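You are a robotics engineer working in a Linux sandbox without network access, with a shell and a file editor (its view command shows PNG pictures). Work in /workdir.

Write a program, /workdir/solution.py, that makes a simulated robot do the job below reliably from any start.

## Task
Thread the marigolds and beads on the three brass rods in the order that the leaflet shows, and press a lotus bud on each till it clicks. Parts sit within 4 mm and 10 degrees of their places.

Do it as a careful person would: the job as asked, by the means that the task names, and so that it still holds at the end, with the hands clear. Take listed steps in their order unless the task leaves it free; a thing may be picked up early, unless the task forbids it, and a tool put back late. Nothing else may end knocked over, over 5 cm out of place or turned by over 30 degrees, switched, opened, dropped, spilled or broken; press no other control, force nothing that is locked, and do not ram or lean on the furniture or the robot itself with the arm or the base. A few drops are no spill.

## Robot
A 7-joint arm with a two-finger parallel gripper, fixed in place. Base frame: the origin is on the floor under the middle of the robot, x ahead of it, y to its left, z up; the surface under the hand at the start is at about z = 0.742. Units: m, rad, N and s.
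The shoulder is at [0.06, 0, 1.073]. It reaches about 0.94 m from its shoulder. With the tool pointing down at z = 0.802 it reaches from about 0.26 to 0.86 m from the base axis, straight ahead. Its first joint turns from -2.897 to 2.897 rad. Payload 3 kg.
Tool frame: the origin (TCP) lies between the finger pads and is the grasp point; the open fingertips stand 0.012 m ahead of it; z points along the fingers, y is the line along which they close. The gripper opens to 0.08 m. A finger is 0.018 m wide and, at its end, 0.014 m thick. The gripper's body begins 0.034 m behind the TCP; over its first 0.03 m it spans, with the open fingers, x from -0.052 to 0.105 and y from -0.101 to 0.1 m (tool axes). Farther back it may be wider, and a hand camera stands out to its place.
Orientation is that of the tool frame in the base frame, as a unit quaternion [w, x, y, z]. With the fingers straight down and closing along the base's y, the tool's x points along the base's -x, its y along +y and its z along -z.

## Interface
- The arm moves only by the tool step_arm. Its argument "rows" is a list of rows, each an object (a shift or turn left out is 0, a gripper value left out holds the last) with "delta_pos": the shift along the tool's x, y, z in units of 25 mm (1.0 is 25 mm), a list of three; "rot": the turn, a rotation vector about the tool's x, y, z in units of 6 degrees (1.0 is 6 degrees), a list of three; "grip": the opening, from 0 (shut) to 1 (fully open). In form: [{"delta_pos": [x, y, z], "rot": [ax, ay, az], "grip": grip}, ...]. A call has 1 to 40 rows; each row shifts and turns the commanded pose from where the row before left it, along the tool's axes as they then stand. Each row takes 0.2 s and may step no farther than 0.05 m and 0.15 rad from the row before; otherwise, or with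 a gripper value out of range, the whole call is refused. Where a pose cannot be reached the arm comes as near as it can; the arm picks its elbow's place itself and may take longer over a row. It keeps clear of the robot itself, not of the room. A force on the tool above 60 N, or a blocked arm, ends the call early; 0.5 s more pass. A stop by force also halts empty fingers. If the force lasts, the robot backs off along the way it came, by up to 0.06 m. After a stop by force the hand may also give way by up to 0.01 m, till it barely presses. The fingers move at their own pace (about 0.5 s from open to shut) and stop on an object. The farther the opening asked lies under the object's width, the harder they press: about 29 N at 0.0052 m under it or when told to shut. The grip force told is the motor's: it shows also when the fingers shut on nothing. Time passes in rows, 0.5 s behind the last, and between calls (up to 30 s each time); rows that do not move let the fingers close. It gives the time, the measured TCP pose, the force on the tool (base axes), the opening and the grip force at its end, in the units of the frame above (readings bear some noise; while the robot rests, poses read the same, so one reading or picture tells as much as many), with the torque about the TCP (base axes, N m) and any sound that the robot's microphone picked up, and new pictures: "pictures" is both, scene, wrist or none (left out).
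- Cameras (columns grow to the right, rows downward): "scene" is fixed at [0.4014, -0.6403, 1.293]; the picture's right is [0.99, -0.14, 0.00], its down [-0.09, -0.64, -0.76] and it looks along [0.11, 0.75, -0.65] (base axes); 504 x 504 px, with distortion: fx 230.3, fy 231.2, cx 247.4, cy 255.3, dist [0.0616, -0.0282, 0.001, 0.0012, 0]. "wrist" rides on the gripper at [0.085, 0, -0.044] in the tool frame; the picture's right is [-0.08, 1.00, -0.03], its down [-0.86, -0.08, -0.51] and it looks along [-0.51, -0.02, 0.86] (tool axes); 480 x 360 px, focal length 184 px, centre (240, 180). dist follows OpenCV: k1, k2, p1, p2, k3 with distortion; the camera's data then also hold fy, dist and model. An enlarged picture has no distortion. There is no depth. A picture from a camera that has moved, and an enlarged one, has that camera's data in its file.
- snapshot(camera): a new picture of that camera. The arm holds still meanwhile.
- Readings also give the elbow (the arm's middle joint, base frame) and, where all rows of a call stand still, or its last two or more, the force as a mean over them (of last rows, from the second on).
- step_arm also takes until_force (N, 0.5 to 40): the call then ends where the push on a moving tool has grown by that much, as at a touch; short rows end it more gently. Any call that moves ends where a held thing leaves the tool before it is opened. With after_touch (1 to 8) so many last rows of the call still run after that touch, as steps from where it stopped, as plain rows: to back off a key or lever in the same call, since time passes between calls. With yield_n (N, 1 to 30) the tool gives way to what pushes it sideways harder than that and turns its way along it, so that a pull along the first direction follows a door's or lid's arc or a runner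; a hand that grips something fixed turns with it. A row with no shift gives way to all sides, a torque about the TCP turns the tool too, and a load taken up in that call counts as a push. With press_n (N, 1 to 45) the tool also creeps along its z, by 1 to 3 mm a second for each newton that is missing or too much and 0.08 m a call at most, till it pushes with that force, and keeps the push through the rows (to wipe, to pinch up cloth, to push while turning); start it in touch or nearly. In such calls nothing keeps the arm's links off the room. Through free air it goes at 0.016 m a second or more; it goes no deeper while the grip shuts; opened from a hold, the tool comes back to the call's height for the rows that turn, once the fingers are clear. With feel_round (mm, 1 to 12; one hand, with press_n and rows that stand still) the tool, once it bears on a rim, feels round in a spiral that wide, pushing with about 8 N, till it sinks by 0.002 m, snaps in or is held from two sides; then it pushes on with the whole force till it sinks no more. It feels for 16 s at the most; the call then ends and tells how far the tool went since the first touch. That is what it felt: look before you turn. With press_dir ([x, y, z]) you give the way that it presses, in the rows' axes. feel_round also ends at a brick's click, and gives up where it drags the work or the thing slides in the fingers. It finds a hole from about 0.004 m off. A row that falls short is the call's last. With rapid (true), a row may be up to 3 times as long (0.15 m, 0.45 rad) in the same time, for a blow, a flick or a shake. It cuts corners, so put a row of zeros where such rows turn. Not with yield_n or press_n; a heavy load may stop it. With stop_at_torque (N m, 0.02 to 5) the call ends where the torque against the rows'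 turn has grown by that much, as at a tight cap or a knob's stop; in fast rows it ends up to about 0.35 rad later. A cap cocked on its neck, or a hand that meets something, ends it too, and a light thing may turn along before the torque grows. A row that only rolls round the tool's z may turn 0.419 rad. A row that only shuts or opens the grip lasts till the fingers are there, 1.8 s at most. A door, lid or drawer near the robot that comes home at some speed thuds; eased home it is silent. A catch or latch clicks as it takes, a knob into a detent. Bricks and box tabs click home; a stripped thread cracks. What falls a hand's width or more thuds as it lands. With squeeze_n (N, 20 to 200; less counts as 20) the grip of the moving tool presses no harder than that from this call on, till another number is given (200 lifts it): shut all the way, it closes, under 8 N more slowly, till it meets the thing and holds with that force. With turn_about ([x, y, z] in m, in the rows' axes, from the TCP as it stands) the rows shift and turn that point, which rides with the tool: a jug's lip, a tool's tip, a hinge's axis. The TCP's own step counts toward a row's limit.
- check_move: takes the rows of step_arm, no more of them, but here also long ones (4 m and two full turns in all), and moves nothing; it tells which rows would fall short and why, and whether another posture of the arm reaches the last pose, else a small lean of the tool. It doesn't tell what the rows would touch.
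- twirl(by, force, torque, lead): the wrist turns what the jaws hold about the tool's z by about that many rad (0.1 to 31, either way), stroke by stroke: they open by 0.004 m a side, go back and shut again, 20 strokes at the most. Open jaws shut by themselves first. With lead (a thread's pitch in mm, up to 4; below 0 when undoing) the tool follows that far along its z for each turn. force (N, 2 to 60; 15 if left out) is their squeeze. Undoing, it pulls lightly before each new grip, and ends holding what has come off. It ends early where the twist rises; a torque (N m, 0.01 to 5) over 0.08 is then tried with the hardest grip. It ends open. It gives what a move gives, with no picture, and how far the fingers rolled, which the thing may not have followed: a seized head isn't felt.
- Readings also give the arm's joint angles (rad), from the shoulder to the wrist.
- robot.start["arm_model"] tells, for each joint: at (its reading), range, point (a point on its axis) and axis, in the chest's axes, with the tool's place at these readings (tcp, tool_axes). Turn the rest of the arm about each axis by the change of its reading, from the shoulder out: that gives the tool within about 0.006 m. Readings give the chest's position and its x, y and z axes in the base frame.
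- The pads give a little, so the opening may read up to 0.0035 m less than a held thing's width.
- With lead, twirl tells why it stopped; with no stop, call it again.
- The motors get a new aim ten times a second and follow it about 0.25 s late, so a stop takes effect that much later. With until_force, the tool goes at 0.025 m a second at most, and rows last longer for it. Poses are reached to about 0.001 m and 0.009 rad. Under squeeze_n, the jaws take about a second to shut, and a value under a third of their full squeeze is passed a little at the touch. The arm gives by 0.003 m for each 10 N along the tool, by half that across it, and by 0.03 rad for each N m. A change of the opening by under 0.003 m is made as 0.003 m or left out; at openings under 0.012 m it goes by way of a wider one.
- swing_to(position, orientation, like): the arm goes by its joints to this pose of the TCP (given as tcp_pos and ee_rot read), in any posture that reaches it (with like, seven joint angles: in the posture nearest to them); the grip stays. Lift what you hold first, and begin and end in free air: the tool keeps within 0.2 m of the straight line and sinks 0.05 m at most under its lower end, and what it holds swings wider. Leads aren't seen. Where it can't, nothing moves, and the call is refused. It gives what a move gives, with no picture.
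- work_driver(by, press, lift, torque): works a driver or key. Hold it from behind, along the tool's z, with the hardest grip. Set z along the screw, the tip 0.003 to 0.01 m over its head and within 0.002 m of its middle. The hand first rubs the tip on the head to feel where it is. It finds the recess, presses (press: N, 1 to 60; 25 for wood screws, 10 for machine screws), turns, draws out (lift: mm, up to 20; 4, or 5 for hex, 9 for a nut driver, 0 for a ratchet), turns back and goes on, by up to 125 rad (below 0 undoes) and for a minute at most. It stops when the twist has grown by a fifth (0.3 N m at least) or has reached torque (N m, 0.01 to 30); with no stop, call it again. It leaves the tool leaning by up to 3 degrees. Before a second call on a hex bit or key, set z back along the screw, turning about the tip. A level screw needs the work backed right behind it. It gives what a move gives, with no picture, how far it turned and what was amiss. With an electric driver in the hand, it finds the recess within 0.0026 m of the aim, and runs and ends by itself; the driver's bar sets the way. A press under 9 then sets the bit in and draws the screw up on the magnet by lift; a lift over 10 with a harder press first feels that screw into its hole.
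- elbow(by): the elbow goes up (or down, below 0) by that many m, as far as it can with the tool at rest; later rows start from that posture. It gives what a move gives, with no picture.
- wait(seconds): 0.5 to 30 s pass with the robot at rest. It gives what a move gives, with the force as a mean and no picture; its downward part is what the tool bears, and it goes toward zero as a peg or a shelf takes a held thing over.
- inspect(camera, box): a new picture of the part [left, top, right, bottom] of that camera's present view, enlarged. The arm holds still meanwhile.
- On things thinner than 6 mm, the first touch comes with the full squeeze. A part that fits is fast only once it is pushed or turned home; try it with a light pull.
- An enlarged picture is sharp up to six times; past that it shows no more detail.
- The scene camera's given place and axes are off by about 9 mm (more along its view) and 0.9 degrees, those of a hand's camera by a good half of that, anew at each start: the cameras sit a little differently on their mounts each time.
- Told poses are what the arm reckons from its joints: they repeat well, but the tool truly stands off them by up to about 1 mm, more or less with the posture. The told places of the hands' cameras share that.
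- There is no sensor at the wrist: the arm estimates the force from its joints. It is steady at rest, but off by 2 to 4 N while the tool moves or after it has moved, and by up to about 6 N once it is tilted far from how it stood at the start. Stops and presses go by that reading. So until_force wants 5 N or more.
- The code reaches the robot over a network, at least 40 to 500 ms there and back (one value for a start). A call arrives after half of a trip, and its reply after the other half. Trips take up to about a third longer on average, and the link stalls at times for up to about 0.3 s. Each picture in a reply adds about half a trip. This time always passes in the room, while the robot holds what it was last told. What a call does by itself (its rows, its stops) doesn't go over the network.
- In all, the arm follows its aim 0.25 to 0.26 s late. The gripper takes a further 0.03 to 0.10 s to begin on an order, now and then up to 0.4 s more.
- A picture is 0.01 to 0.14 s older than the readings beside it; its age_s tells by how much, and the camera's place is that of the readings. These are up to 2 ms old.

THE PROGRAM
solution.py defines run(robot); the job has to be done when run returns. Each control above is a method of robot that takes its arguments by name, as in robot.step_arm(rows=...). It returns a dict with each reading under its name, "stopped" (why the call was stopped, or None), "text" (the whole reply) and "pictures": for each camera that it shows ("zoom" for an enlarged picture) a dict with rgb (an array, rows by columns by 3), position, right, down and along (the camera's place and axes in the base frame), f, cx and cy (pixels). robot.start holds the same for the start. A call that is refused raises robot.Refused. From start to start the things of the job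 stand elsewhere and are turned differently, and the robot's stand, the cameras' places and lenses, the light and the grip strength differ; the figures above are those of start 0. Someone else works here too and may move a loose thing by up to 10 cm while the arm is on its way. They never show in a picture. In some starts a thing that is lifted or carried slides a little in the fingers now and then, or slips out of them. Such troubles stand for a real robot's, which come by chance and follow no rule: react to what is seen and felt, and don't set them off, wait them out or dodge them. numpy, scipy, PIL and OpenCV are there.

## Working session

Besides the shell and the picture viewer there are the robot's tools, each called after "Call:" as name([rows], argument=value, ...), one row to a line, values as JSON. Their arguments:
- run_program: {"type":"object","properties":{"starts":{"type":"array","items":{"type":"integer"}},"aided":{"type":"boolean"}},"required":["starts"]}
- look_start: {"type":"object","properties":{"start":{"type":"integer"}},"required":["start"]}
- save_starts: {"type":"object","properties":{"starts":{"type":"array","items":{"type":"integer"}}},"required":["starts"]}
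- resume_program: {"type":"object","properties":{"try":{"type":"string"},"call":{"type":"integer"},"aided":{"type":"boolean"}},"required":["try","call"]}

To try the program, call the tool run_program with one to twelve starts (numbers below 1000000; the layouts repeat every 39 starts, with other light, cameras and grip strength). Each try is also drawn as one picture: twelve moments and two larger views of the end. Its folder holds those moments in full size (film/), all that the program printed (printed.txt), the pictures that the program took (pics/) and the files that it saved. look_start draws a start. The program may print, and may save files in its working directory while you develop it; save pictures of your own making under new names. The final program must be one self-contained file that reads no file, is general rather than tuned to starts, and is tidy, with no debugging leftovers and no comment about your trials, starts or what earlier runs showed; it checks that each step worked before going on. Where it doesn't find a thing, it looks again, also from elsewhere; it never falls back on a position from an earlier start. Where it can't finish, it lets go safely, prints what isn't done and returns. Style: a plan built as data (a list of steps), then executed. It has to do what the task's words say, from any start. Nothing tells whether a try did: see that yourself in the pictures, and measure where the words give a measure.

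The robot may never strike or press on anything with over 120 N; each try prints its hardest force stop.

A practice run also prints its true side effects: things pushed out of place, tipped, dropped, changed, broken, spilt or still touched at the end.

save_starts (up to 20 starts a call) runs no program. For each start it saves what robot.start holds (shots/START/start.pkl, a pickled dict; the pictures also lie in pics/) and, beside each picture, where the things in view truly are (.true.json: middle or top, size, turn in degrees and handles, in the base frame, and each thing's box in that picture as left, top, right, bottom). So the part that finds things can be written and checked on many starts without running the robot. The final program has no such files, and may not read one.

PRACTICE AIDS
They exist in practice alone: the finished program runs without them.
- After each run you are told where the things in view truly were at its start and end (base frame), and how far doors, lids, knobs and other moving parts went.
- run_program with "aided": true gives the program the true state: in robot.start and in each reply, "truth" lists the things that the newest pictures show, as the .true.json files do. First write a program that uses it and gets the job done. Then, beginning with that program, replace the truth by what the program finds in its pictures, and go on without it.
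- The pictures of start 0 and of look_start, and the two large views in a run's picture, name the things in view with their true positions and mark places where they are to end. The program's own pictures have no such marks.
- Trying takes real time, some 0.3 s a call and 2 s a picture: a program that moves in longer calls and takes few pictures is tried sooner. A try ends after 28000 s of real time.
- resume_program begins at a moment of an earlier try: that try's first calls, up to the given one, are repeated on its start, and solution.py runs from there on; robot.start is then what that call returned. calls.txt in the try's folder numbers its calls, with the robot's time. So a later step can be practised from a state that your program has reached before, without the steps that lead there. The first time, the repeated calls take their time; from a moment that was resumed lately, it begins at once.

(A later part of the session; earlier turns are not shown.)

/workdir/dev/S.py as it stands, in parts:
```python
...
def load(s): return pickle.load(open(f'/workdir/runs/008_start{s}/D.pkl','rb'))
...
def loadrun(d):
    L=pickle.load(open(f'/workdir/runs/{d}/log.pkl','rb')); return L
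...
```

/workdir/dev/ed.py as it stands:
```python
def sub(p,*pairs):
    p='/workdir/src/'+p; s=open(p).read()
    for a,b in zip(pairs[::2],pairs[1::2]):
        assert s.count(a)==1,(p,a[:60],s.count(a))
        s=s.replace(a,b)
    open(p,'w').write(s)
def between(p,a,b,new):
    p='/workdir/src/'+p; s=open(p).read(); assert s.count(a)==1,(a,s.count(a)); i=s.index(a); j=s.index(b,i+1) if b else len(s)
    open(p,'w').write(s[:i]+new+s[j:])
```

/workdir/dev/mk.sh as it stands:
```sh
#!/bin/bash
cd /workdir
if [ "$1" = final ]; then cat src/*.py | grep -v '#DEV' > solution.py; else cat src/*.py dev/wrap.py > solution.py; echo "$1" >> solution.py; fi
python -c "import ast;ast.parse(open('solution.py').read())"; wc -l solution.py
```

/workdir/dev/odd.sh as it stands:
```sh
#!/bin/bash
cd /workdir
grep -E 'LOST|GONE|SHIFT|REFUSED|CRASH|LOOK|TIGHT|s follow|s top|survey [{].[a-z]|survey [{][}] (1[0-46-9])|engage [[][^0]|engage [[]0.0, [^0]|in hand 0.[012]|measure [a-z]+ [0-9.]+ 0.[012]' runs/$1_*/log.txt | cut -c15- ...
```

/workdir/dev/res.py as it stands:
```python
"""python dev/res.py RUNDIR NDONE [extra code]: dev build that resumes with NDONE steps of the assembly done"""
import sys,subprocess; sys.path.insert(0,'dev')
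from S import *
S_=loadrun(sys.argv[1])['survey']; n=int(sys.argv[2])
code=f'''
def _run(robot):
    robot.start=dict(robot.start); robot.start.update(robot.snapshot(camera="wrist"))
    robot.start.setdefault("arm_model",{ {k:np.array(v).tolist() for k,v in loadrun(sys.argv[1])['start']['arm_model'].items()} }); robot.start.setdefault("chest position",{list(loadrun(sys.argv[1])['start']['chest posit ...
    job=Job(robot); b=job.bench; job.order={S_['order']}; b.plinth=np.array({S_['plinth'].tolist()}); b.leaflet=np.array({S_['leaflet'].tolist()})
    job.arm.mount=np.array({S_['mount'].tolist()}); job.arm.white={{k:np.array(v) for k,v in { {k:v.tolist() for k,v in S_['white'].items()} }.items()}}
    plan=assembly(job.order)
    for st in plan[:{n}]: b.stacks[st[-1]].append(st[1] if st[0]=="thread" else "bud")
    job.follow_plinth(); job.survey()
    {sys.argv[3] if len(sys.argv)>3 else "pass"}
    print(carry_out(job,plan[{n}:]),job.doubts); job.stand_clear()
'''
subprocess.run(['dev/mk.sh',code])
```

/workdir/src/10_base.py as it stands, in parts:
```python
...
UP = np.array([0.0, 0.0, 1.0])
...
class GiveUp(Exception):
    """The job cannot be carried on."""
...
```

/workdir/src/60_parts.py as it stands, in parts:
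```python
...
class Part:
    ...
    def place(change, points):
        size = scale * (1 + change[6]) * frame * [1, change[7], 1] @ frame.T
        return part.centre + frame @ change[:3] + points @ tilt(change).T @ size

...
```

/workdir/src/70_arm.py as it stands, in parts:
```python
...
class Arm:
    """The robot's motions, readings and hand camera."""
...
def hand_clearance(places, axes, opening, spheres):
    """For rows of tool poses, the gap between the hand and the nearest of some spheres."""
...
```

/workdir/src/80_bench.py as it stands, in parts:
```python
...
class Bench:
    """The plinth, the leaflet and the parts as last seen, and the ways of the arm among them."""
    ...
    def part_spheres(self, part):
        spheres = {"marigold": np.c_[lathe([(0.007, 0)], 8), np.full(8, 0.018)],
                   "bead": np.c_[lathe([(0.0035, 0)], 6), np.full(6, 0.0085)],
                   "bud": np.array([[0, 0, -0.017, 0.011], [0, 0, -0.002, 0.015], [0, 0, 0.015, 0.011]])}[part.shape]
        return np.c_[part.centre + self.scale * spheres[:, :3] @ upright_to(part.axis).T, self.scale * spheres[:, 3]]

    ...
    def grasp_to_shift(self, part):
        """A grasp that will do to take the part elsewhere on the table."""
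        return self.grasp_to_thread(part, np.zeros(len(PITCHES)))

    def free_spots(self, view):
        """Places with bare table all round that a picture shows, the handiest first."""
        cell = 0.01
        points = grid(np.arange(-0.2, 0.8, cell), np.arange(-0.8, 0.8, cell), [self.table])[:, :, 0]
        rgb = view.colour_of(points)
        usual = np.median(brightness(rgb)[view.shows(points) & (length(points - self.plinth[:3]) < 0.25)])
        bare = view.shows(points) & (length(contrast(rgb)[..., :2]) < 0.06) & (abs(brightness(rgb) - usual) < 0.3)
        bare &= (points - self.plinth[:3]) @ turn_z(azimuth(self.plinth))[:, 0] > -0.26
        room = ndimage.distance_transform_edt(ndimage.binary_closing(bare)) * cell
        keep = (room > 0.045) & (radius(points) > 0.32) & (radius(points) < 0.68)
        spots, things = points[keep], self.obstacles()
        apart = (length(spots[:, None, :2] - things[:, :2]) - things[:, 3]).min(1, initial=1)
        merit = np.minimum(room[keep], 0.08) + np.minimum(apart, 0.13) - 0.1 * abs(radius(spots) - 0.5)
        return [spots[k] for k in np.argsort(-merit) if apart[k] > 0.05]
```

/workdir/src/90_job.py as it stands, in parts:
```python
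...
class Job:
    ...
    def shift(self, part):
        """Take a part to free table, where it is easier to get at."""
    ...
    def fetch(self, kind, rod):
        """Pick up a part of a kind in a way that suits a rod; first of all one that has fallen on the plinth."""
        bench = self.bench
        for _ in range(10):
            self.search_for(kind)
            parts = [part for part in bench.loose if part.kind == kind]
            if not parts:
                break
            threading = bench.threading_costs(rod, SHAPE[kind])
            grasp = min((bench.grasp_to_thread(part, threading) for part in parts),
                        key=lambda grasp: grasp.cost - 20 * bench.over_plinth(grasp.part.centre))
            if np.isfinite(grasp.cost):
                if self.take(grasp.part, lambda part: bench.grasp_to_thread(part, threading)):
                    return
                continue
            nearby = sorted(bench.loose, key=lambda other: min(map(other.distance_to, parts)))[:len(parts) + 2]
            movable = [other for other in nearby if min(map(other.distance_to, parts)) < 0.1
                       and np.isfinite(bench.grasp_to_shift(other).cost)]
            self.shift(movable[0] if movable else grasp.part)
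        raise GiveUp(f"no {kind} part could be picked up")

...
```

Call:
resume_program(try="020_start107", call=374)

```text
start 107: the program ran to its end; ended at 1482 s after 944 calls; force stops 0; side effects: none; picture: runs/021_start107/film.png
truly, at the start (base frame, m): spire plinth middle [0.622, 0.345, 0.823], turned -47.0 degrees; silk marigold middle [0.429, 0.536, 0.759], turned -156.0 degrees; gilt bead middle [0.816, -0.002, 0.742], turned -88.0 degrees; silk marigold middle [0.319, 0.549, 0.751], turned 20.0 degrees; gilt bead middle [0.852, 0.26, 0.742], turned 105.0 degrees; silk marigold middle [0.512, 0.593, 0.759], turned 118.0 degrees; gilt bead middle [0.77, 0.123, 0.75], turned 131.0 degrees; silk marigold middle [0.334, 0.683, 0.759], turned -111.0 degrees; gilt bead middle [0.738, 0.154, 0.75], turned 90.0 degrees; silk marigold middle [0.226, 0.655, 0.751], turned -18.0 degrees; silk marigold middle [0.548, 0.507, 0.759], turned 1.0 degrees; gilt bead middle [0.754, 0.378, 0.742], turned -154.0 degrees; silk marigold middle [0.484, 0.502, 0.759], turned -9.0 degrees; lotus bud middle [0.797, 0.179, 0.766], turned -15.0 degrees; lotus bud middle [0.828, 0.134, 0.766], turned 159.0 degrees; lotus bud middle [0.598, 0.014, 0.748], turned -30.0 degrees
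truly, at the end (base frame, m): spire plinth middle [0.619, 0.344, 0.823], turned -48.0 degrees; silk marigold middle [0.673, 0.284, 0.772], turned 28.0 degrees; silk marigold middle [0.618, 0.343, 0.786], turned 98.0 degrees; silk marigold middle [0.564, 0.405, 0.82], turned 26.0 degrees; gilt bead middle [0.715, 0.249, 0.742], turned 157.0 degrees; silk marigold middle [0.62, 0.344, 0.835], turned -141.0 degrees; silk marigold middle [0.564, 0.406, 0.772], turned -86.0 degrees; silk marigold middle [0.548, 0.507, 0.759], turned 1.0 degrees; silk marigold middle [0.674, 0.283, 0.82], turned 174.0 degrees; lotus bud middle [0.797, 0.179, 0.766], turned -15.0 degrees; lotus bud middle [0.828, 0.134, 0.766], turned 159.0 degrees; lotus bud middle [0.598, 0.014, 0.748], turned -30.0 degrees; bead board middle [0.777, 0.137, 0.738], turned -54.0 degrees; marigold spire leaflet middle [0.831, 0.547, 0.867], turned -43.0 degrees
The spires are not finished: no bead part could be picked up. Steps not done: [('thread', 'bead', 1), ('thread', 'orange', 1), ('cap', 0), ('cap', 2), ('cap', 1)]
False []
```

```bash
cd /workdir; head -40 runs/021_start107/log.txt | cut -c1-260
```

```text
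5 494s eyelet 0.81 [0.0055, -0.0104, 0.0]
5 494s tip 0 0.84 [-0.4214, -0.3431, 0.0]
6 494s tip 1 0.98 [-0.5651, -0.4298, 0.0]
7 494s eyelet 0.78 [-0.6909, -0.9724, 0.0]
7 494s tip 2 0.94 [-1.0343, -0.8132, 0.0]
7 494s follow [0.6184, 0.3447, 0.7347, 0.7392, 0.929] {0: array([0.563, 0.405, 0.849]), 1: array([0.618, 0.344, 0.912]), 2: array([0.672, 0.283, 0.849])}
25 512s confirm bud [0.5965, 0.0144, 0.7522] [True]
27 516s confirm bud [0.7983, 0.1806, 0.762] [True]
27 516s survey {} 5
27 516s STEP ('thread', 'bead', 1)
27 516s SHIFT bead [0.7142, 0.2473, 0.7459]
29 519s measure bead 0.005 0.75 [0.7148, 0.2485, 0.7422] [-0.0266, -0.0265, 0.9993]
29 519s grasp inf [0.0, -40.0] 0.7
29 519s SHIFT bead [0.7148, 0.2485, 0.7422]
31 523s measure bead 0.005 0.86 [0.7145, 0.2484, 0.7422] [-0.0339, -0.0284, 0.999]
31 523s grasp inf [0.0, -40.0] 0.7
31 523s SHIFT bead [0.7145, 0.2484, 0.7422]
33 528s measure bead 0.005 0.82 [0.7144, 0.2484, 0.7422] [-0.024, -0.0269, 0.9993]
33 528s grasp inf [0.0, -40.0] 0.7
97 593s confirm bead [0.7707, -0.6631, 0.7459] []
97 593s survey {'bead': 1} 5
161 660s confirm bead [0.7726, -0.6644, 0.7459] []
161 660s survey {'bead': 1} 5
161 660s SHIFT bead [0.7089, 0.2464, 0.7459]
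163 666s measure bead 0.005 0.79 [0.7145, 0.2482, 0.7422] [-0.0207, -0.0195, 0.9996]
163 666s grasp inf [0.0, -40.0] 0.7
227 730s confirm bead [0.7703, -0.664, 0.7459] []
227 730s survey {'bead': 1} 5
291 794s confirm bead [0.7699, -0.6633, 0.7459] []
291 794s survey {'bead': 1} 5
291 794s SHIFT bead [0.7098, 0.2468, 0.7459]
293 800s measure bead 0.005 0.85 [0.7145, 0.248, 0.7422] [-0.0131, -0.0256, 0.9996]
293 800s grasp inf [0.0, -40.0] 0.7
357 865s confirm bead [0.7715, -0.6639, 0.7459] []
357 865s survey {'bead': 1} 5
421 931s confirm bead [0.7694, -0.6631, 0.7459] []
421 931s survey {'bead': 1} 5
421 931s SHIFT bead [0.7097, 0.247, 0.7459]
423 936s measure bead 0.005 0.88 [0.7146, 0.2484, 0.7422] [-0.0309, -0.036, 0.9989]
423 936s grasp inf [0.0, -40.0] 0.7
```

```bash
cd /workdir && cat > dev/c107.py <<'E'
import sys; sys.path.insert(0,'dev')
from S import *
L=loadrun('020_start107'); S_=L['survey']
class R: pass
r=R(); r.start=pickle.load(open(f'/workdir/shots/29/start.pkl','rb'))
b=Bench(Arm(r)); b.plinth=np.array([0.6184, 0.3447, 0.7347, 0.7392, 0.929]); b.leaflet=S_['leaflet']; b.order=S_['order']
b.stacks=[st[:4] for st in b.order]
part=Part('bead',np.array([.7146,.2483,.7422]),UP)
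others=[Part('bud',np.array([.797,.179,.762]),UP),Part('bud',np.array([.828,.134,.762]),UP)]
for o in ([],others[:1],others[1:]):
    b.loose=[part]+o; g=b.grasp_to_shift(part); print(g.cost,(g.place-part.centre)*1000,(part.centre-g.place)@g.axes*1000)
E
python dev/c107.py
```

```text
10.025485444801795 [ 3.5125 -3.7968  9.2473] [-0.7797 -0.     10.5668]
inf [1.7211 0.6528 9.5456] [-4.7257 -0.      8.4956]
10.025485444801795 [ 3.5125 -3.7968  9.2473] [-0.7797 -0.     10.5668]
```

```bash
cd /workdir && python - <<'E'
import sys; sys.path.insert(0,'dev')
from ed import *
sub('80_bench.py',
'''    def free_spots(self, view):''','''    def in_the_way(self, part):
        """The other loose parts that lie where the hand has to be to take a part, the worst first."""
        cleared = copy(self)
        cleared.loose = []
        grasp = cleared.grasp_to_shift(part)

        def gap(other):
            return hand_clearance(grasp.place[None], grasp.axes, grasp.opening, self.part_spheres(other))[0]

        return sorted((other for other in self.loose if other is not part and gap(other) < 0.005), key=gap)

    def free_spots(self, view):''')
between('90_job.py','            nearby = sorted(bench.loose','        raise GiveUp(f"no {kind} part could be picked up")',
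'''            parts += [other for part in parts for other in bench.in_the_way(part)]
            self.shift(next((part for part in parts if np.isfinite(bench.grasp_to_shift(part).cost)), grasp.part))
''')
E
python dev/res.py 020_start107 10
```

```text
1753 solution.py
```

Call:
resume_program(try="020_start107", call=374)

```text
start 107: the program ran to its end; ended at 716 s after 179 calls; force stops 0; side effects: none; picture: runs/022_start107/film.png
truly, at the start (base frame, m): spire plinth middle [0.622, 0.345, 0.823], turned -47.0 degrees; silk marigold middle [0.429, 0.536, 0.759], turned -156.0 degrees; gilt bead middle [0.816, -0.002, 0.742], turned -88.0 degrees; silk marigold middle [0.319, 0.549, 0.751], turned 20.0 degrees; gilt bead middle [0.852, 0.26, 0.742], turned 105.0 degrees; silk marigold middle [0.512, 0.593, 0.759], turned 118.0 degrees; gilt bead middle [0.77, 0.123, 0.75], turned 131.0 degrees; silk marigold middle [0.334, 0.683, 0.759], turned -111.0 degrees; gilt bead middle [0.738, 0.154, 0.75], turned 90.0 degrees; silk marigold middle [0.226, 0.655, 0.751], turned -18.0 degrees; silk marigold middle [0.548, 0.507, 0.759], turned 1.0 degrees; gilt bead middle [0.754, 0.378, 0.742], turned -154.0 degrees; silk marigold middle [0.484, 0.502, 0.759], turned -9.0 degrees; lotus bud middle [0.797, 0.179, 0.766], turned -15.0 degrees; lotus bud middle [0.828, 0.134, 0.766], turned 159.0 degrees; lotus bud middle [0.598, 0.014, 0.748], turned -30.0 degrees
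truly, at the end (base frame, m): spire plinth middle [0.619, 0.342, 0.823], turned -48.0 degrees; silk marigold middle [0.673, 0.281, 0.772], turned 27.0 degrees; silk marigold middle [0.618, 0.341, 0.786], turned 97.0 degrees; silk marigold middle [0.564, 0.403, 0.82], turned 26.0 degrees; silk marigold middle [0.619, 0.342, 0.835], turned -141.0 degrees; silk marigold middle [0.564, 0.404, 0.772], turned -86.0 degrees; silk marigold middle [0.619, 0.343, 0.883], turned 21.0 degrees; silk marigold middle [0.673, 0.281, 0.82], turned 174.0 degrees; lotus bud middle [0.564, 0.404, 0.861], turned -54.0 degrees; lotus bud middle [0.674, 0.281, 0.861], turned -112.0 degrees; lotus bud middle [0.619, 0.342, 0.925], turned -93.0 degrees; marigold spire leaflet middle [0.831, 0.547, 0.867], turned -43.0 degrees; bead board middle [0.777, 0.137, 0.738], turned -54.0 degrees
True []
```

```bash
cd /workdir && dev/odd.sh 022; grep -E "grasp|lifted|closed" runs/022_start107/log.txt | head; dev/mk.sh
```

```text
[0.6186, 0.3449, 0.7347, 0.735, 0.929] {0: array([0.563, 0.405, 0.849]), 1: array([0.618, 0.344,
bud [0.7978, 0.1792, 0.762]
29 522s grasp 0.7 [120.0, -10.0] 0.757
37 532s closed in [0.6524, -0.3753, 0.833]
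39 534s lifted 0.0258 [-0.854, 0.0, 0.697] [0.1714, 0.0004, -0.9852]
50 554s grasp 12.8 [112.0, 25.0] 0.7
58 565s closed in [0.3958, -0.1915, 0.8188]
60 568s lifted 0.0195 [-0.8, 0.0, 11.5] [-0.4214, -0.0039, -0.9069]
75 586s grasp 1.5 [100.0, -10.0] 0.703
83 595s closed in [-0.161, 0.5623, -0.0502]
85 599s lifted 0.0384 [0.4485, 0.0, 0.0328] [0.1788, 0.006, -0.9839]
100 618s grasp 1.9 [40.0, -10.0] 0.501
1742 solution.py
```

Call:
run_program(starts=[118,119,120,121,122,123,124,125,126,127,128,129])

```text
start 118: the program ran to its end; ended at 635 s after 484 calls; force stops 0; side effects: none; picture: runs/023_start118/film.png
truly, at the start (base frame, m): spire plinth middle [0.647, 0.294, 0.83], turned -42.0 degrees; silk marigold middle [0.503, 0.566, 0.761], turned -133.0 degrees; gilt bead middle [0.797, 0.224, 0.743], turned -126.0 degrees; silk marigold middle [0.567, 0.646, 0.753], turned -5.0 degrees; gilt bead middle [0.848, 0.085, 0.743], turned 20.0 degrees; silk marigold middle [0.537, 0.433, 0.761], turned 123.0 degrees; gilt bead middle [0.76, -0.019, 0.751], turned 19.0 degrees; silk marigold middle [0.465, 0.474, 0.761], turned 107.0 degrees; gilt bead middle [0.743, 0.045, 0.751], turned -3.0 degrees; silk marigold middle [0.331, 0.506, 0.753], turned 160.0 degrees; silk marigold middle [0.568, 0.525, 0.761], turned 80.0 degrees; gilt bead middle [0.766, 0.285, 0.743], turned 25.0 degrees; silk marigold middle [0.629, 0.576, 0.753], turned -2.0 degrees; lotus bud middle [0.78, 0.081, 0.768], turned 175.0 degrees; lotus bud middle [0.812, 0.008, 0.768], turned -137.0 degrees; lotus bud middle [0.588, 0.101, 0.75], turned -88.0 degrees
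truly, at the end (base frame, m): spire plinth middle [0.649, 0.296, 0.83], turned -42.0 degrees; silk marigold middle [0.714, 0.237, 0.775], turned -9.0 degrees; silk marigold middle [0.584, 0.354, 0.827], turned -33.0 degrees; gilt bead middle [0.65, 0.296, 0.868], turned 24.0 degrees; silk marigold middle [0.65, 0.296, 0.791], turned 140.0 degrees; silk marigold middle [0.65, 0.296, 0.842], turned 99.0 degrees; gilt bead middle [0.65, 0.296, 0.816], turned -33.0 degrees; silk marigold middle [0.585, 0.354, 0.775], turned -122.0 degrees; silk marigold middle [0.65, 0.296, 0.894], turned 82.0 degrees; silk marigold middle [0.715, 0.237, 0.827], turned 144.0 degrees; lotus bud middle [0.585, 0.354, 0.87], turned -157.0 degrees; lotus bud middle [0.714, 0.237, 0.87], turned -38.0 degrees; lotus bud middle [0.649, 0.296, 0.938], turned -78.0 degrees; marigold spire leaflet middle [0.892, 0.391, 0.868], turned -61.0 degrees
All three rods are threaded and capped.

start 119: the program ran to its end; ended at 709 s after 445 calls; force stops 0; side effects: none; picture: runs/023_start119/film.png
truly, at the start (base frame, m): spire plinth middle [0.448, 0.418, 0.843], turned -34.0 degrees; silk marigold middle [0.279, 0.523, 0.774], turned -69.0 degrees; gilt bead middle [0.563, 0.169, 0.756], turned 115.0 degrees; silk marigold middle [0.031, 0.49, 0.766], turned 16.0 degrees; gilt bead middle [0.878, 0.335, 0.756], turned 88.0 degrees; silk marigold middle [0.334, 0.564, 0.774], turned 121.0 degrees; gilt bead middle [0.709, 0.209, 0.765], turned -106.0 degrees; silk marigold middle [0.132, 0.677, 0.774], turned 51.0 degrees; gilt bead middle [0.666, 0.253, 0.765], turned 39.0 degrees; silk marigold middle [0.256, 0.636, 0.774], turned 136.0 degrees; silk marigold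 middle [0.204, 0.564, 0.774], turned 139.0 degrees; gilt bead middle [0.672, 0.136, 0.756], turned 150.0 degrees; silk marigold middle [0.263, 0.732, 0.766], turned -100.0 degrees; lotus bud middle [0.679, 0.294, 0.781], turned -150.0 degrees; lotus bud middle [0.717, 0.27, 0.781], turned 88.0 degrees; lotus bud middle [0.632, 0.452, 0.763], turned 141.0 degrees
truly, at the end (base frame, m): spire plinth middle [0.449, 0.42, 0.843], turned -34.0 degrees; silk marigold middle [0.449, 0.42, 0.907], turned -64.0 degrees; silk marigold middle [0.449, 0.42, 0.804], turned -36.0 degrees; silk marigold middle [0.52, 0.372, 0.84], turned 169.0 degrees; silk marigold middle [0.448, 0.421, 0.856], turned 45.0 degrees; silk marigold middle [0.376, 0.469, 0.788], turned 165.0 degrees; silk marigold middle [0.52, 0.371, 0.788], turned -72.0 degrees; silk marigold middle [0.377, 0.469, 0.84], turned -140.0 degrees; lotus bud middle [0.521, 0.371, 0.884], turned -150.0 degrees; lotus bud middle [0.376, 0.469, 0.884], turned -132.0 degrees; lotus bud middle [0.449, 0.42, 0.952], turned -63.0 degrees; marigold spire leaflet middle [0.656, 0.657, 0.881], turned -25.0 degrees; bead board middle [0.688, 0.271, 0.753], turned -31.0 degrees
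All three rods are threaded and capped.

start 120: the program ran to its end; ended at 61 s after 48 calls; force stops 0; side effects: none; picture: runs/023_start120/film.png
truly, at the start (base frame, m): spire plinth middle [0.521, -0.019, 0.849], turned -95.0 degrees; silk marigold middle [0.56, 0.241, 0.776], turned 71.0 degrees; gilt bead middle [0.681, -0.14, 0.757], turned -125.0 degrees; silk marigold middle [0.65, 0.029, 0.767], turned -31.0 degrees; gilt bead middle [0.426, -0.143, 0.757], turned 173.0 degrees; silk marigold middle [0.545, 0.165, 0.776], turned -13.0 degrees; gilt bead middle [0.486, -0.324, 0.764], turned 140.0 degrees; silk marigold middle [0.458, 0.183, 0.776], turned -45.0 degrees; gilt bead middle [0.503, -0.236, 0.764], turned -16.0 degrees; silk marigold middle [0.492, 0.367, 0.776], turned -131.0 degrees; silk marigold middle [0.469, 0.299, 0.776], turned 103.0 degrees; gilt bead middle [0.591, -0.216, 0.764], turned 133.0 degrees; silk marigold middle [0.673, 0.164, 0.767], turned -135.0 degrees; lotus bud middle [0.541, -0.278, 0.782], turned 153.0 degrees; lotus bud middle [0.574, -0.315, 0.782], turned 142.0 degrees; lotus bud middle [0.36, -0.134, 0.763], turned -50.0 degrees
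truly, at the end (base frame, m): spire plinth middle [0.521, -0.019, 0.849], turned -95.0 degrees; silk marigold middle [0.56, 0.241, 0.776], turned 71.0 degrees; gilt bead middle [0.681, -0.14, 0.757], turned -125.0 degrees; silk marigold middle [0.65, 0.029, 0.767], turned -31.0 degrees; gilt bead middle [0.426, -0.143, 0.757], turned 173.0 degrees; silk marigold middle [0.545, 0.165, 0.776], turned -13.0 degrees; gilt bead middle [0.486, -0.324, 0.764], turned 140.0 degrees; silk marigold middle [0.458, 0.183, 0.776], turned -45.0 degrees; gilt bead middle [0.503, -0.236, 0.764], turned -16.0 degrees; silk marigold middle [0.492, 0.367, 0.776], turned -131.0 degrees; silk marigold middle [0.469, 0.299, 0.776], turned 103.0 degrees; gilt bead middle [0.591, -0.216, 0.764], turned 133.0 degrees; silk marigold middle [0.673, 0.164, 0.767], turned -135.0 degrees; lotus bud middle [0.541, -0.278, 0.782], turned 153.0 degrees; lotus bud middle [0.574, -0.315, 0.782], turned 142.0 degrees; lotus bud middle [0.36, -0.134, 0.763], turned -50.0 degrees
The spires are not finished: the leaflet could not be read. Steps not done: [('read_leaflet',), ('survey',), ('make_room',)]

start 121: the program ran to its end; ended at 649 s after 451 calls; force stops 0; side effects: none; picture: runs/023_start121/film.png
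truly, at the start (base frame, m): spire plinth middle [0.581, 0.296, 0.834], turned -52.0 degrees; silk marigold middle [0.464, 0.587, 0.76], turned -166.0 degrees; gilt bead middle [0.87, -0.097, 0.74], turned 87.0 degrees; silk marigold middle [0.257, 0.723, 0.751], turned 81.0 degrees; gilt bead middle [0.654, 0.033, 0.74], turned -66.0 degrees; silk marigold middle [0.375, 0.523, 0.76], turned -82.0 degrees; gilt bead middle [0.796, 0.096, 0.748], turned 23.0 degrees; silk marigold middle [0.427, 0.456, 0.76], turned 60.0 degrees; gilt bead middle [0.75, 0.121, 0.748], turned -100.0 degrees; silk marigold middle [0.375, 0.724, 0.76], turned -29.0 degrees; silk marigold middle [0.51, 0.479, 0.76], turned 16.0 degrees; gilt bead middle [0.889, 0.159, 0.74], turned 131.0 degrees; silk marigold middle [0.442, 0.65, 0.76], turned -106.0 degrees; lotus bud middle [0.814, 0.165, 0.766], turned -172.0 degrees; lotus bud middle [0.843, 0.089, 0.766], turned 110.0 degrees; lotus bud middle [0.828, 0.002, 0.755], turned -36.0 degrees
truly, at the end (base frame, m): spire plinth middle [0.581, 0.297, 0.834], turned -52.0 degrees; silk marigold middle [0.64, 0.222, 0.775], turned -116.0 degrees; silk marigold middle [0.581, 0.297, 0.791], turned 164.0 degrees; silk marigold middle [0.523, 0.371, 0.83], turned -107.0 degrees; silk marigold middle [0.58, 0.298, 0.903], turned -31.0 degrees; silk marigold middle [0.523, 0.372, 0.775], turned -154.0 degrees; silk marigold middle [0.64, 0.223, 0.83], turned 4.0 degrees; lotus bud middle [0.523, 0.371, 0.877], turned 116.0 degrees; lotus bud middle [0.64, 0.223, 0.877], turned 111.0 degrees; lotus bud middle [0.581, 0.297, 0.95], turned 27.0 degrees; marigold spire leaflet middle [0.849, 0.508, 0.864], turned -36.0 degrees
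All three rods are threaded and capped.

start 122: the program ran to its end; ended at 614 s after 439 calls; force stops 0; side effects: none; picture: runs/023_start122/film.png
truly, at the start (base frame, m): spire plinth middle [0.533, -0.024, 0.835], turned -90.0 degrees; silk marigold middle [0.472, 0.153, 0.772], turned 168.0 degrees; gilt bead middle [0.603, -0.461, 0.754], turned 104.0 degrees; silk marigold middle [0.79, 0.272, 0.764], turned -64.0 degrees; gilt bead middle [0.571, -0.208, 0.762], turned -63.0 degrees; silk marigold middle [0.554, 0.24, 0.772], turned -44.0 degrees; gilt bead middle [0.573, -0.323, 0.762], turned 86.0 degrees; silk marigold middle [0.577, 0.181, 0.772], turned 45.0 degrees; gilt bead middle [0.548, -0.246, 0.762], turned 43.0 degrees; silk marigold middle [0.37, 0.47, 0.764], turned -98.0 degrees; silk marigold middle [0.471, 0.228, 0.772], turned 165.0 degrees; gilt bead middle [0.677, -0.255, 0.754], turned 31.0 degrees; silk marigold middle [0.662, 0.061, 0.764], turned -109.0 degrees; lotus bud middle [0.586, -0.28, 0.778], turned 133.0 degrees; lotus bud middle [0.609, -0.327, 0.778], turned 130.0 degrees; lotus bud middle [0.671, -0.188, 0.76], turned 101.0 degrees
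truly, at the end (base frame, m): spire plinth middle [0.535, -0.024, 0.835], turned -90.0 degrees; silk marigold middle [0.534, -0.106, 0.784], turned 176.0 degrees; silk marigold middle [0.535, -0.105, 0.832], turned 127.0 degrees; silk marigold middle [0.535, 0.057, 0.832], turned 119.0 degrees; silk marigold middle [0.535, -0.024, 0.847], turned 53.0 degrees; silk marigold middle [0.536, 0.057, 0.784], turned -112.0 degrees; silk marigold middle [0.535, -0.024, 0.895], turned 108.0 degrees; silk marigold middle [0.535, -0.023, 0.799], turned -69.0 degrees; lotus bud middle [0.535, -0.106, 0.873], turned -144.0 degrees; lotus bud middle [0.535, 0.057, 0.873], turned -121.0 degrees; lotus bud middle [0.535, -0.024, 0.936], turned 38.0 degrees; marigold spire leaflet middle [0.846, -0.032, 0.88], turned -78.0 degrees; bead board middle [0.577, -0.296, 0.751], turned -73.0 degrees
All three rods are threaded and capped.

start 123: the program ran to its end; ended at 743 s after 542 calls; force stops 0; side effects: none; picture: runs/023_start123/film.png
truly, at the start (base frame, m): spire plinth middle [0.515, -0.246, 0.85], turned -106.0 degrees; silk marigold middle [0.537, 0.05, 0.774], turned 175.0 degrees; gilt bead middle [0.548, -0.638, 0.756], turned -115.0 degrees; silk marigold middle [0.656, 0.204, 0.774], turned 25.0 degrees; gilt bead middle [0.614, -0.479, 0.756], turned -100.0 degrees; silk marigold middle [0.628, 0.046, 0.774], turned 178.0 degrees; gilt bead middle [0.448, -0.528, 0.764], turned 90.0 degrees; silk marigold middle [0.511, -0.041, 0.774], turned -157.0 degrees; gilt bead middle [0.422, -0.48, 0.764], turned -61.0 degrees; silk marigold middle [0.407, -0.008, 0.767], turned -28.0 degrees; silk marigold middle [0.575, -0.063,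 0.774], turned -33.0 degrees; gilt bead middle [0.399, -0.324, 0.756], turned 152.0 degrees; silk marigold middle [0.459, 0.239, 0.767], turned 75.0 degrees; lotus bud middle [0.491, -0.473, 0.783], turned -52.0 degrees; lotus bud middle [0.473, -0.56, 0.783], turned -168.0 degrees; lotus bud middle [0.502, -0.72, 0.763], turned -173.0 degrees
truly, at the end (base frame, m): spire plinth middle [0.515, -0.245, 0.85], turned -106.0 degrees; silk marigold middle [0.488, -0.337, 0.79], turned -12.0 degrees; silk marigold middle [0.514, -0.244, 0.807], turned -8.0 degrees; silk marigold middle [0.489, -0.337, 0.847], turned 87.0 degrees; silk marigold middle [0.515, -0.245, 0.864], turned -73.0 degrees; silk marigold middle [0.54, -0.154, 0.79], turned 15.0 degrees; silk marigold middle [0.515, -0.245, 0.92], turned 97.0 degrees; silk marigold middle [0.541, -0.154, 0.847], turned -55.0 degrees; lotus bud middle [0.489, -0.337, 0.894], turned 40.0 degrees; lotus bud middle [0.541, -0.154, 0.894], turned 62.0 degrees; lotus bud middle [0.515, -0.245, 0.968], turned 32.0 degrees; marigold spire leaflet middle [0.827, -0.291, 0.88], turned -105.0 degrees; bead board middle [0.46, -0.515, 0.751], turned -97.0 degrees
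All three rods are threaded and capped.

start 124: the program ran to its end; ended at 742 s after 462 calls; force stops 0; side effects: none; picture: runs/023_start124/film.png
truly, at the start (base frame, m): spire plinth middle [0.443, -0.302, 0.842], turned -122.0 degrees; silk marigold middle [0.522, -0.027, 0.768], turned -25.0 degrees; gilt bead middle [0.5, -0.634, 0.749], turned 20.0 degrees; silk marigold middle [0.582, 0.13, 0.768], turned 48.0 degrees; gilt bead middle [0.291, -0.662, 0.749], turned 4.0 degrees; silk marigold middle [0.479, -0.104, 0.768], turned 44.0 degrees; gilt bead middle [0.352, -0.603, 0.757], turned 76.0 degrees; silk marigold middle [0.589, -0.079, 0.768], turned -36.0 degrees; gilt bead middle [0.379, -0.519, 0.757], turned 76.0 degrees; silk marigold middle [0.768, -0.056, 0.76], turned 127.0 degrees; silk marigold middle [0.548, -0.149, 0.768], turned -50.0 degrees; gilt bead middle [0.595, -0.337, 0.749], turned 129.0 degrees; silk marigold middle [0.605, -0.264, 0.76], turned 50.0 degrees; lotus bud middle [0.444, -0.525, 0.775], turned 49.0 degrees; lotus bud middle [0.411, -0.609, 0.775], turned 29.0 degrees; lotus bud middle [0.556, -0.536, 0.756], turned -145.0 degrees
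truly, at the end (base frame, m): silk marigold middle [0.443, -0.301, 0.91], turned -48.0 degrees; lotus bud middle [0.492, -0.223, 0.885], turned 43.0 degrees; lotus bud middle [0.443, -0.302, 0.957], turned -79.0 degrees; bead board middle [0.401, -0.57, 0.745], turned -93.0 degrees
All three rods are threaded and capped.

start 125: the program ran to its end; ended at 731 s after 589 calls; force stops 0; side effects: none; picture: runs/023_start125/film.png
truly, at the start (base frame, m): spire plinth middle [0.48, -0.141, 0.833], turned -102.0 degrees; silk marigold middle [0.508, 0.043, 0.759], turned -18.0 degrees; gilt bead middle [0.367, -0.216, 0.741], turned 68.0 degrees; silk marigold middle [0.631, -0.124, 0.752], turned 17.0 degrees; gilt bead middle [0.637, -0.412, 0.741], turned 98.0 degrees; silk marigold middle [0.548, 0.105, 0.759], turned -61.0 degrees; gilt bead middle [0.424, -0.431, 0.749], turned 108.0 degrees; silk marigold middle [0.623, 0.098, 0.759], turned 133.0 degrees; gilt bead middle [0.418, -0.395, 0.749], turned 105.0 degrees; silk marigold middle [0.815, 0.08, 0.752], turned -56.0 degrees; silk marigold middle [0.627, 0.015, 0.759], turned -88.0 degrees; gilt bead middle [0.613, -0.265, 0.741], turned 8.0 degrees; silk marigold middle [0.396, -0.017, 0.752], turned -18.0 degrees; lotus bud middle [0.465, -0.391, 0.766], turned 93.0 degrees; lotus bud middle [0.462, -0.462, 0.766], turned -14.0 degrees; lotus bud middle [0.575, -0.369, 0.748], turned 56.0 degrees
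truly, at the end (base frame, m): spire plinth middle [0.48, -0.139, 0.833], turned -102.0 degrees; silk marigold middle [0.46, -0.229, 0.775], turned -133.0 degrees; silk marigold middle [0.48, -0.139, 0.791], turned 10.0 degrees; silk marigold middle [0.5, -0.049, 0.829], turned 170.0 degrees; silk marigold middle [0.48, -0.138, 0.846], turned -118.0 degrees; silk marigold middle [0.479, -0.139, 0.9], turned -171.0 degrees; silk marigold middle [0.5, -0.05, 0.775], turned -4.0 degrees; silk marigold middle [0.462, -0.229, 0.829], turned 134.0 degrees; lotus bud middle [0.461, -0.229, 0.875], turned 145.0 degrees; lotus bud middle [0.5, -0.049, 0.875], turned 94.0 degrees; lotus bud middle [0.48, -0.139, 0.947], turned 2.0 degrees; marigold spire leaflet middle [0.801, -0.188, 0.865], turned -98.0 degrees; bead board middle [0.454, -0.417, 0.737], turned -89.0 degrees
All three rods are threaded and capped.

start 126: the program ran to its end; ended at 544 s after 443 calls; force stops 0; side effects: none; picture: runs/023_start126/film.png
truly, at the start (base frame, m): spire plinth middle [0.472, -0.26, 0.829], turned -113.0 degrees; silk marigold middle [0.54, -0.007, 0.761], turned -26.0 degrees; gilt bead middle [0.586, -0.499, 0.743], turned 134.0 degrees; silk marigold middle [0.422, 0.138, 0.753], turned 111.0 degrees; gilt bead middle [0.546, -0.719, 0.743], turned -105.0 degrees; silk marigold middle [0.494, -0.07, 0.761], turned -126.0 degrees; gilt bead middle [0.371, -0.551, 0.751], turned 66.0 degrees; silk marigold middle [0.563, -0.085, 0.761], turned -35.0 degrees; gilt bead middle [0.381, -0.5, 0.751], turned -41.0 degrees; silk marigold middle [0.596, 0.206, 0.761], turned 92.0 degrees; silk marigold middle [0.616, 0.01, 0.761], turned 102.0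 degrees; gilt bead middle [0.539, -0.541, 0.743], turned -14.0 degrees; silk marigold middle [0.769, 0.002, 0.753], turned 22.0 degrees; lotus bud middle [0.46, -0.525, 0.768], turned -98.0 degrees; lotus bud middle [0.448, -0.587, 0.768], turned -101.0 degrees; lotus bud middle [0.328, -0.345, 0.75], turned 171.0 degrees
truly, at the end (base frame, m): spire plinth middle [0.472, -0.259, 0.829], turned -113.0 degrees; silk marigold middle [0.472, -0.259, 0.893], turned -73.0 degrees; silk marigold middle [0.506, -0.18, 0.826], turned 98.0 degrees; silk marigold middle [0.437, -0.339, 0.826], turned -21.0 degrees; silk marigold middle [0.472, -0.26, 0.841], turned -26.0 degrees; silk marigold middle [0.505, -0.18, 0.775], turned 63.0 degrees; silk marigold middle [0.437, -0.34, 0.775], turned 133.0 degrees; silk marigold middle [0.471, -0.259, 0.79], turned -19.0 degrees; lotus bud middle [0.506, -0.18, 0.869], turned -131.0 degrees; lotus bud middle [0.438, -0.339, 0.869], turned -98.0 degrees; lotus bud middle [0.472, -0.259, 0.936], turned -37.0 degrees; marigold spire leaflet middle [0.804, -0.327, 0.868], turned -110.0 degrees; bead board middle [0.421, -0.539, 0.739], turned -102.0 degrees
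All three rods are threaded and capped.

start 127: the program ran to its end; ended at 238 s after 241 calls; force stops 0; side effects: ms orange15 on the floor; picture: runs/023_start127/film.png
truly, at the start (base frame, m): spire plinth middle [0.639, 0.156, 0.842], turned -75.0 degrees; silk marigold middle [0.584, 0.315, 0.767], turned 173.0 degrees; gilt bead middle [0.568, -0.147, 0.749], turned 19.0 degrees; silk marigold middle [0.725, 0.458, 0.76], turned 176.0 degrees; gilt bead middle [0.894, -0.177, 0.749], turned 65.0 degrees; silk marigold middle [0.652, 0.434, 0.767], turned 179.0 degrees; gilt bead middle [0.71, -0.138, 0.757], turned -163.0 degrees; silk marigold middle [0.551, 0.422, 0.767], turned -149.0 degrees; gilt bead middle [0.668, -0.079, 0.757], turned -170.0 degrees; silk marigold middle [0.485, 0.648, 0.76], turned -81.0 degrees; silk marigold middle [0.646, 0.365, 0.767], turned -171.0 degrees; gilt bead middle [0.612, -0.213, 0.749], turned 123.0 degrees; silk marigold middle [0.772, 0.235, 0.76], turned 24.0 degrees; lotus bud middle [0.753, -0.062, 0.775], turned -46.0 degrees; lotus bud middle [0.744, -0.16, 0.775], turned 23.0 degrees; lotus bud middle [0.515, -0.021, 0.756], turned 111.0 degrees
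truly, at the end (base frame, m): spire plinth middle [0.639, 0.156, 0.842], turned -75.0 degrees; silk marigold middle [0.584, 0.315, 0.767], turned 173.0 degrees; gilt bead middle [0.568, -0.147, 0.749], turned 19.0 degrees; silk marigold middle [0.725, 0.458, 0.76], turned 176.0 degrees; gilt bead middle [0.894, -0.177, 0.749], turned 65.0 degrees; silk marigold middle [0.652, 0.434, 0.767], turned 179.0 degrees; gilt bead middle [0.71, -0.138, 0.757], turned -163.0 degrees; silk marigold middle [0.554, 0.42, 0.767], turned -145.0 degrees; gilt bead middle [0.668, -0.079, 0.757], turned -170.0 degrees; silk marigold middle [0.293, -1.189, 0.024], turned -162.0 degrees; silk marigold middle [0.646, 0.365, 0.767], turned -171.0 degrees; gilt bead middle [0.612, -0.213, 0.749], turned 123.0 degrees; silk marigold middle [0.772, 0.235, 0.76], turned 24.0 degrees; lotus bud middle [0.753, -0.062, 0.775], turned -46.0 degrees; lotus bud middle [0.744, -0.16, 0.775], turned 23.0 degrees; lotus bud middle [0.515, -0.021, 0.756], turned 111.0 degrees
The spires are not finished: a orange part is neither in its place on the rod nor on the table. Steps not done: [('thread', 'orange', 0), ('thread', 'bead', 1), ('thread', 'orange', 2), ('thread', 'bead', 0), ('thread', 'yellow', 1), ('thread', 'bead', 2), ('thread', 'yellow', 0), ('thread', 'bead', 1), ('thread', 'yellow', 2), ('thread', 'white', 1), ('thread', 'bead', 1), ('thread', 'orange', 1), ('cap', 0), ('cap', 2), ('cap', 1)]

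start 128: the program ran to its end; ended at 655 s after 475 calls; force stops 0; side effects: none; picture: runs/023_start128/film.png
truly, at the start (base frame, m): spire plinth middle [0.363, -0.426, 0.829], turned -124.0 degrees; silk marigold middle [0.485, -0.299, 0.764], turned 125.0 degrees; gilt bead middle [0.184, -0.412, 0.746], turned -37.0 degrees; silk marigold middle [0.42, -0.047, 0.755], turned -134.0 degrees; gilt bead middle [0.219, -0.527, 0.754], turned 37.0 degrees; silk marigold middle [0.522, -0.231, 0.764], turned 170.0 degrees; gilt bead middle [0.122, -0.622, 0.754], turned -93.0 degrees; silk marigold middle [0.582, -0.324, 0.764], turned 141.0 degrees; gilt bead middle [0.177, -0.578, 0.754], turned 141.0 degrees; silk marigold middle [0.257, -0.215, 0.755], turned -175.0 degrees; silk marigold middle [0.586, -0.264, 0.764], turned 173.0 degrees; gilt bead middle [0.225, -0.432, 0.746], turned 66.0 degrees; silk marigold middle [0.708, -0.329, 0.755], turned -113.0 degrees; lotus bud middle [0.204, -0.607, 0.77], turned -171.0 degrees; lotus bud middle [0.165, -0.647, 0.77], turned -140.0 degrees; lotus bud middle [0.182, -0.818, 0.752], turned -52.0 degrees
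truly, at the end (base frame, m): spire plinth middle [0.365, -0.428, 0.829], turned -124.0 degrees; silk marigold middle [0.364, -0.427, 0.891], turned 140.0 degrees; silk marigold middle [0.318, -0.499, 0.826], turned 142.0 degrees; silk marigold middle [0.411, -0.359, 0.826], turned 108.0 degrees; silk marigold middle [0.364, -0.429, 0.841], turned 94.0 degrees; silk marigold middle [0.411, -0.358, 0.776], turned -132.0 degrees; silk marigold middle [0.319, -0.498, 0.776], turned 115.0 degrees; silk marigold middle [0.364, -0.428, 0.791], turned -29.0 degrees; lotus bud middle [0.318, -0.498, 0.868], turned -146.0 degrees; lotus bud middle [0.411, -0.358, 0.868], turned 11.0 degrees; lotus bud middle [0.365, -0.428, 0.933], turned -86.0 degrees; marigold spire leaflet middle [0.549, -0.655, 0.871], turned -154.0 degrees; bead board middle [0.157, -0.609, 0.742], turned -137.0 degrees
All three rods are threaded and capped.

start 129: the program ran to its end; ended at 674 s after 442 calls; force stops 0; side effects: none; picture: runs/023_start129/film.png
truly, at the start (base frame, m): spire plinth middle [0.505, -0.053, 0.83], turned -85.0 degrees; silk marigold middle [0.512, 0.202, 0.762], turned 18.0 degrees; gilt bead middle [0.697, -0.159, 0.743], turned 29.0 degrees; silk marigold middle [0.66, 0.047, 0.753], turned 56.0 degrees; gilt bead middle [0.475, -0.421, 0.743], turned -132.0 degrees; silk marigold middle [0.571, 0.242, 0.762], turned -54.0 degrees; gilt bead middle [0.518, -0.371, 0.751], turned -138.0 degrees; silk marigold middle [0.518, 0.135, 0.762], turned -6.0 degrees; gilt bead middle [0.497, -0.282, 0.751], turned -116.0 degrees; silk marigold middle [0.362, 0.343, 0.753], turned 126.0 degrees; silk marigold middle [0.585, 0.145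, 0.762], turned 100.0 degrees; gilt bead middle [0.649, -0.292, 0.743], turned -104.0 degrees; silk marigold middle [0.669, 0.246, 0.753], turned 70.0 degrees; lotus bud middle [0.562, -0.278, 0.768], turned -25.0 degrees; lotus bud middle [0.569, -0.356, 0.768], turned 38.0 degrees; lotus bud middle [0.651, -0.094, 0.75], turned 33.0 degrees
truly, at the end (base frame, m): spire plinth middle [0.506, -0.054, 0.83], turned -85.0 degrees; silk marigold middle [0.506, -0.054, 0.895], turned -10.0 degrees; silk marigold middle [0.506, -0.055, 0.791], turned 130.0 degrees; silk marigold middle [0.514, -0.141, 0.827], turned -127.0 degrees; silk marigold middle [0.507, -0.054, 0.843], turned 16.0 degrees; silk marigold middle [0.498, 0.033, 0.775], turned 124.0 degrees; silk marigold middle [0.514, -0.142, 0.775], turned 59.0 degrees; silk marigold middle [0.498, 0.034, 0.827], turned 44.0 degrees; lotus bud middle [0.515, -0.142, 0.871], turned 12.0 degrees; lotus bud middle [0.498, 0.033, 0.871], turned 152.0 degrees; lotus bud middle [0.506, -0.054, 0.939], turned 29.0 degrees; marigold spire leaflet middle [0.832, -0.007, 0.868], turned -86.0 degrees; bead board middle [0.528, -0.323, 0.739], turned -74.0 degrees
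All three rods are threaded and capped.
```

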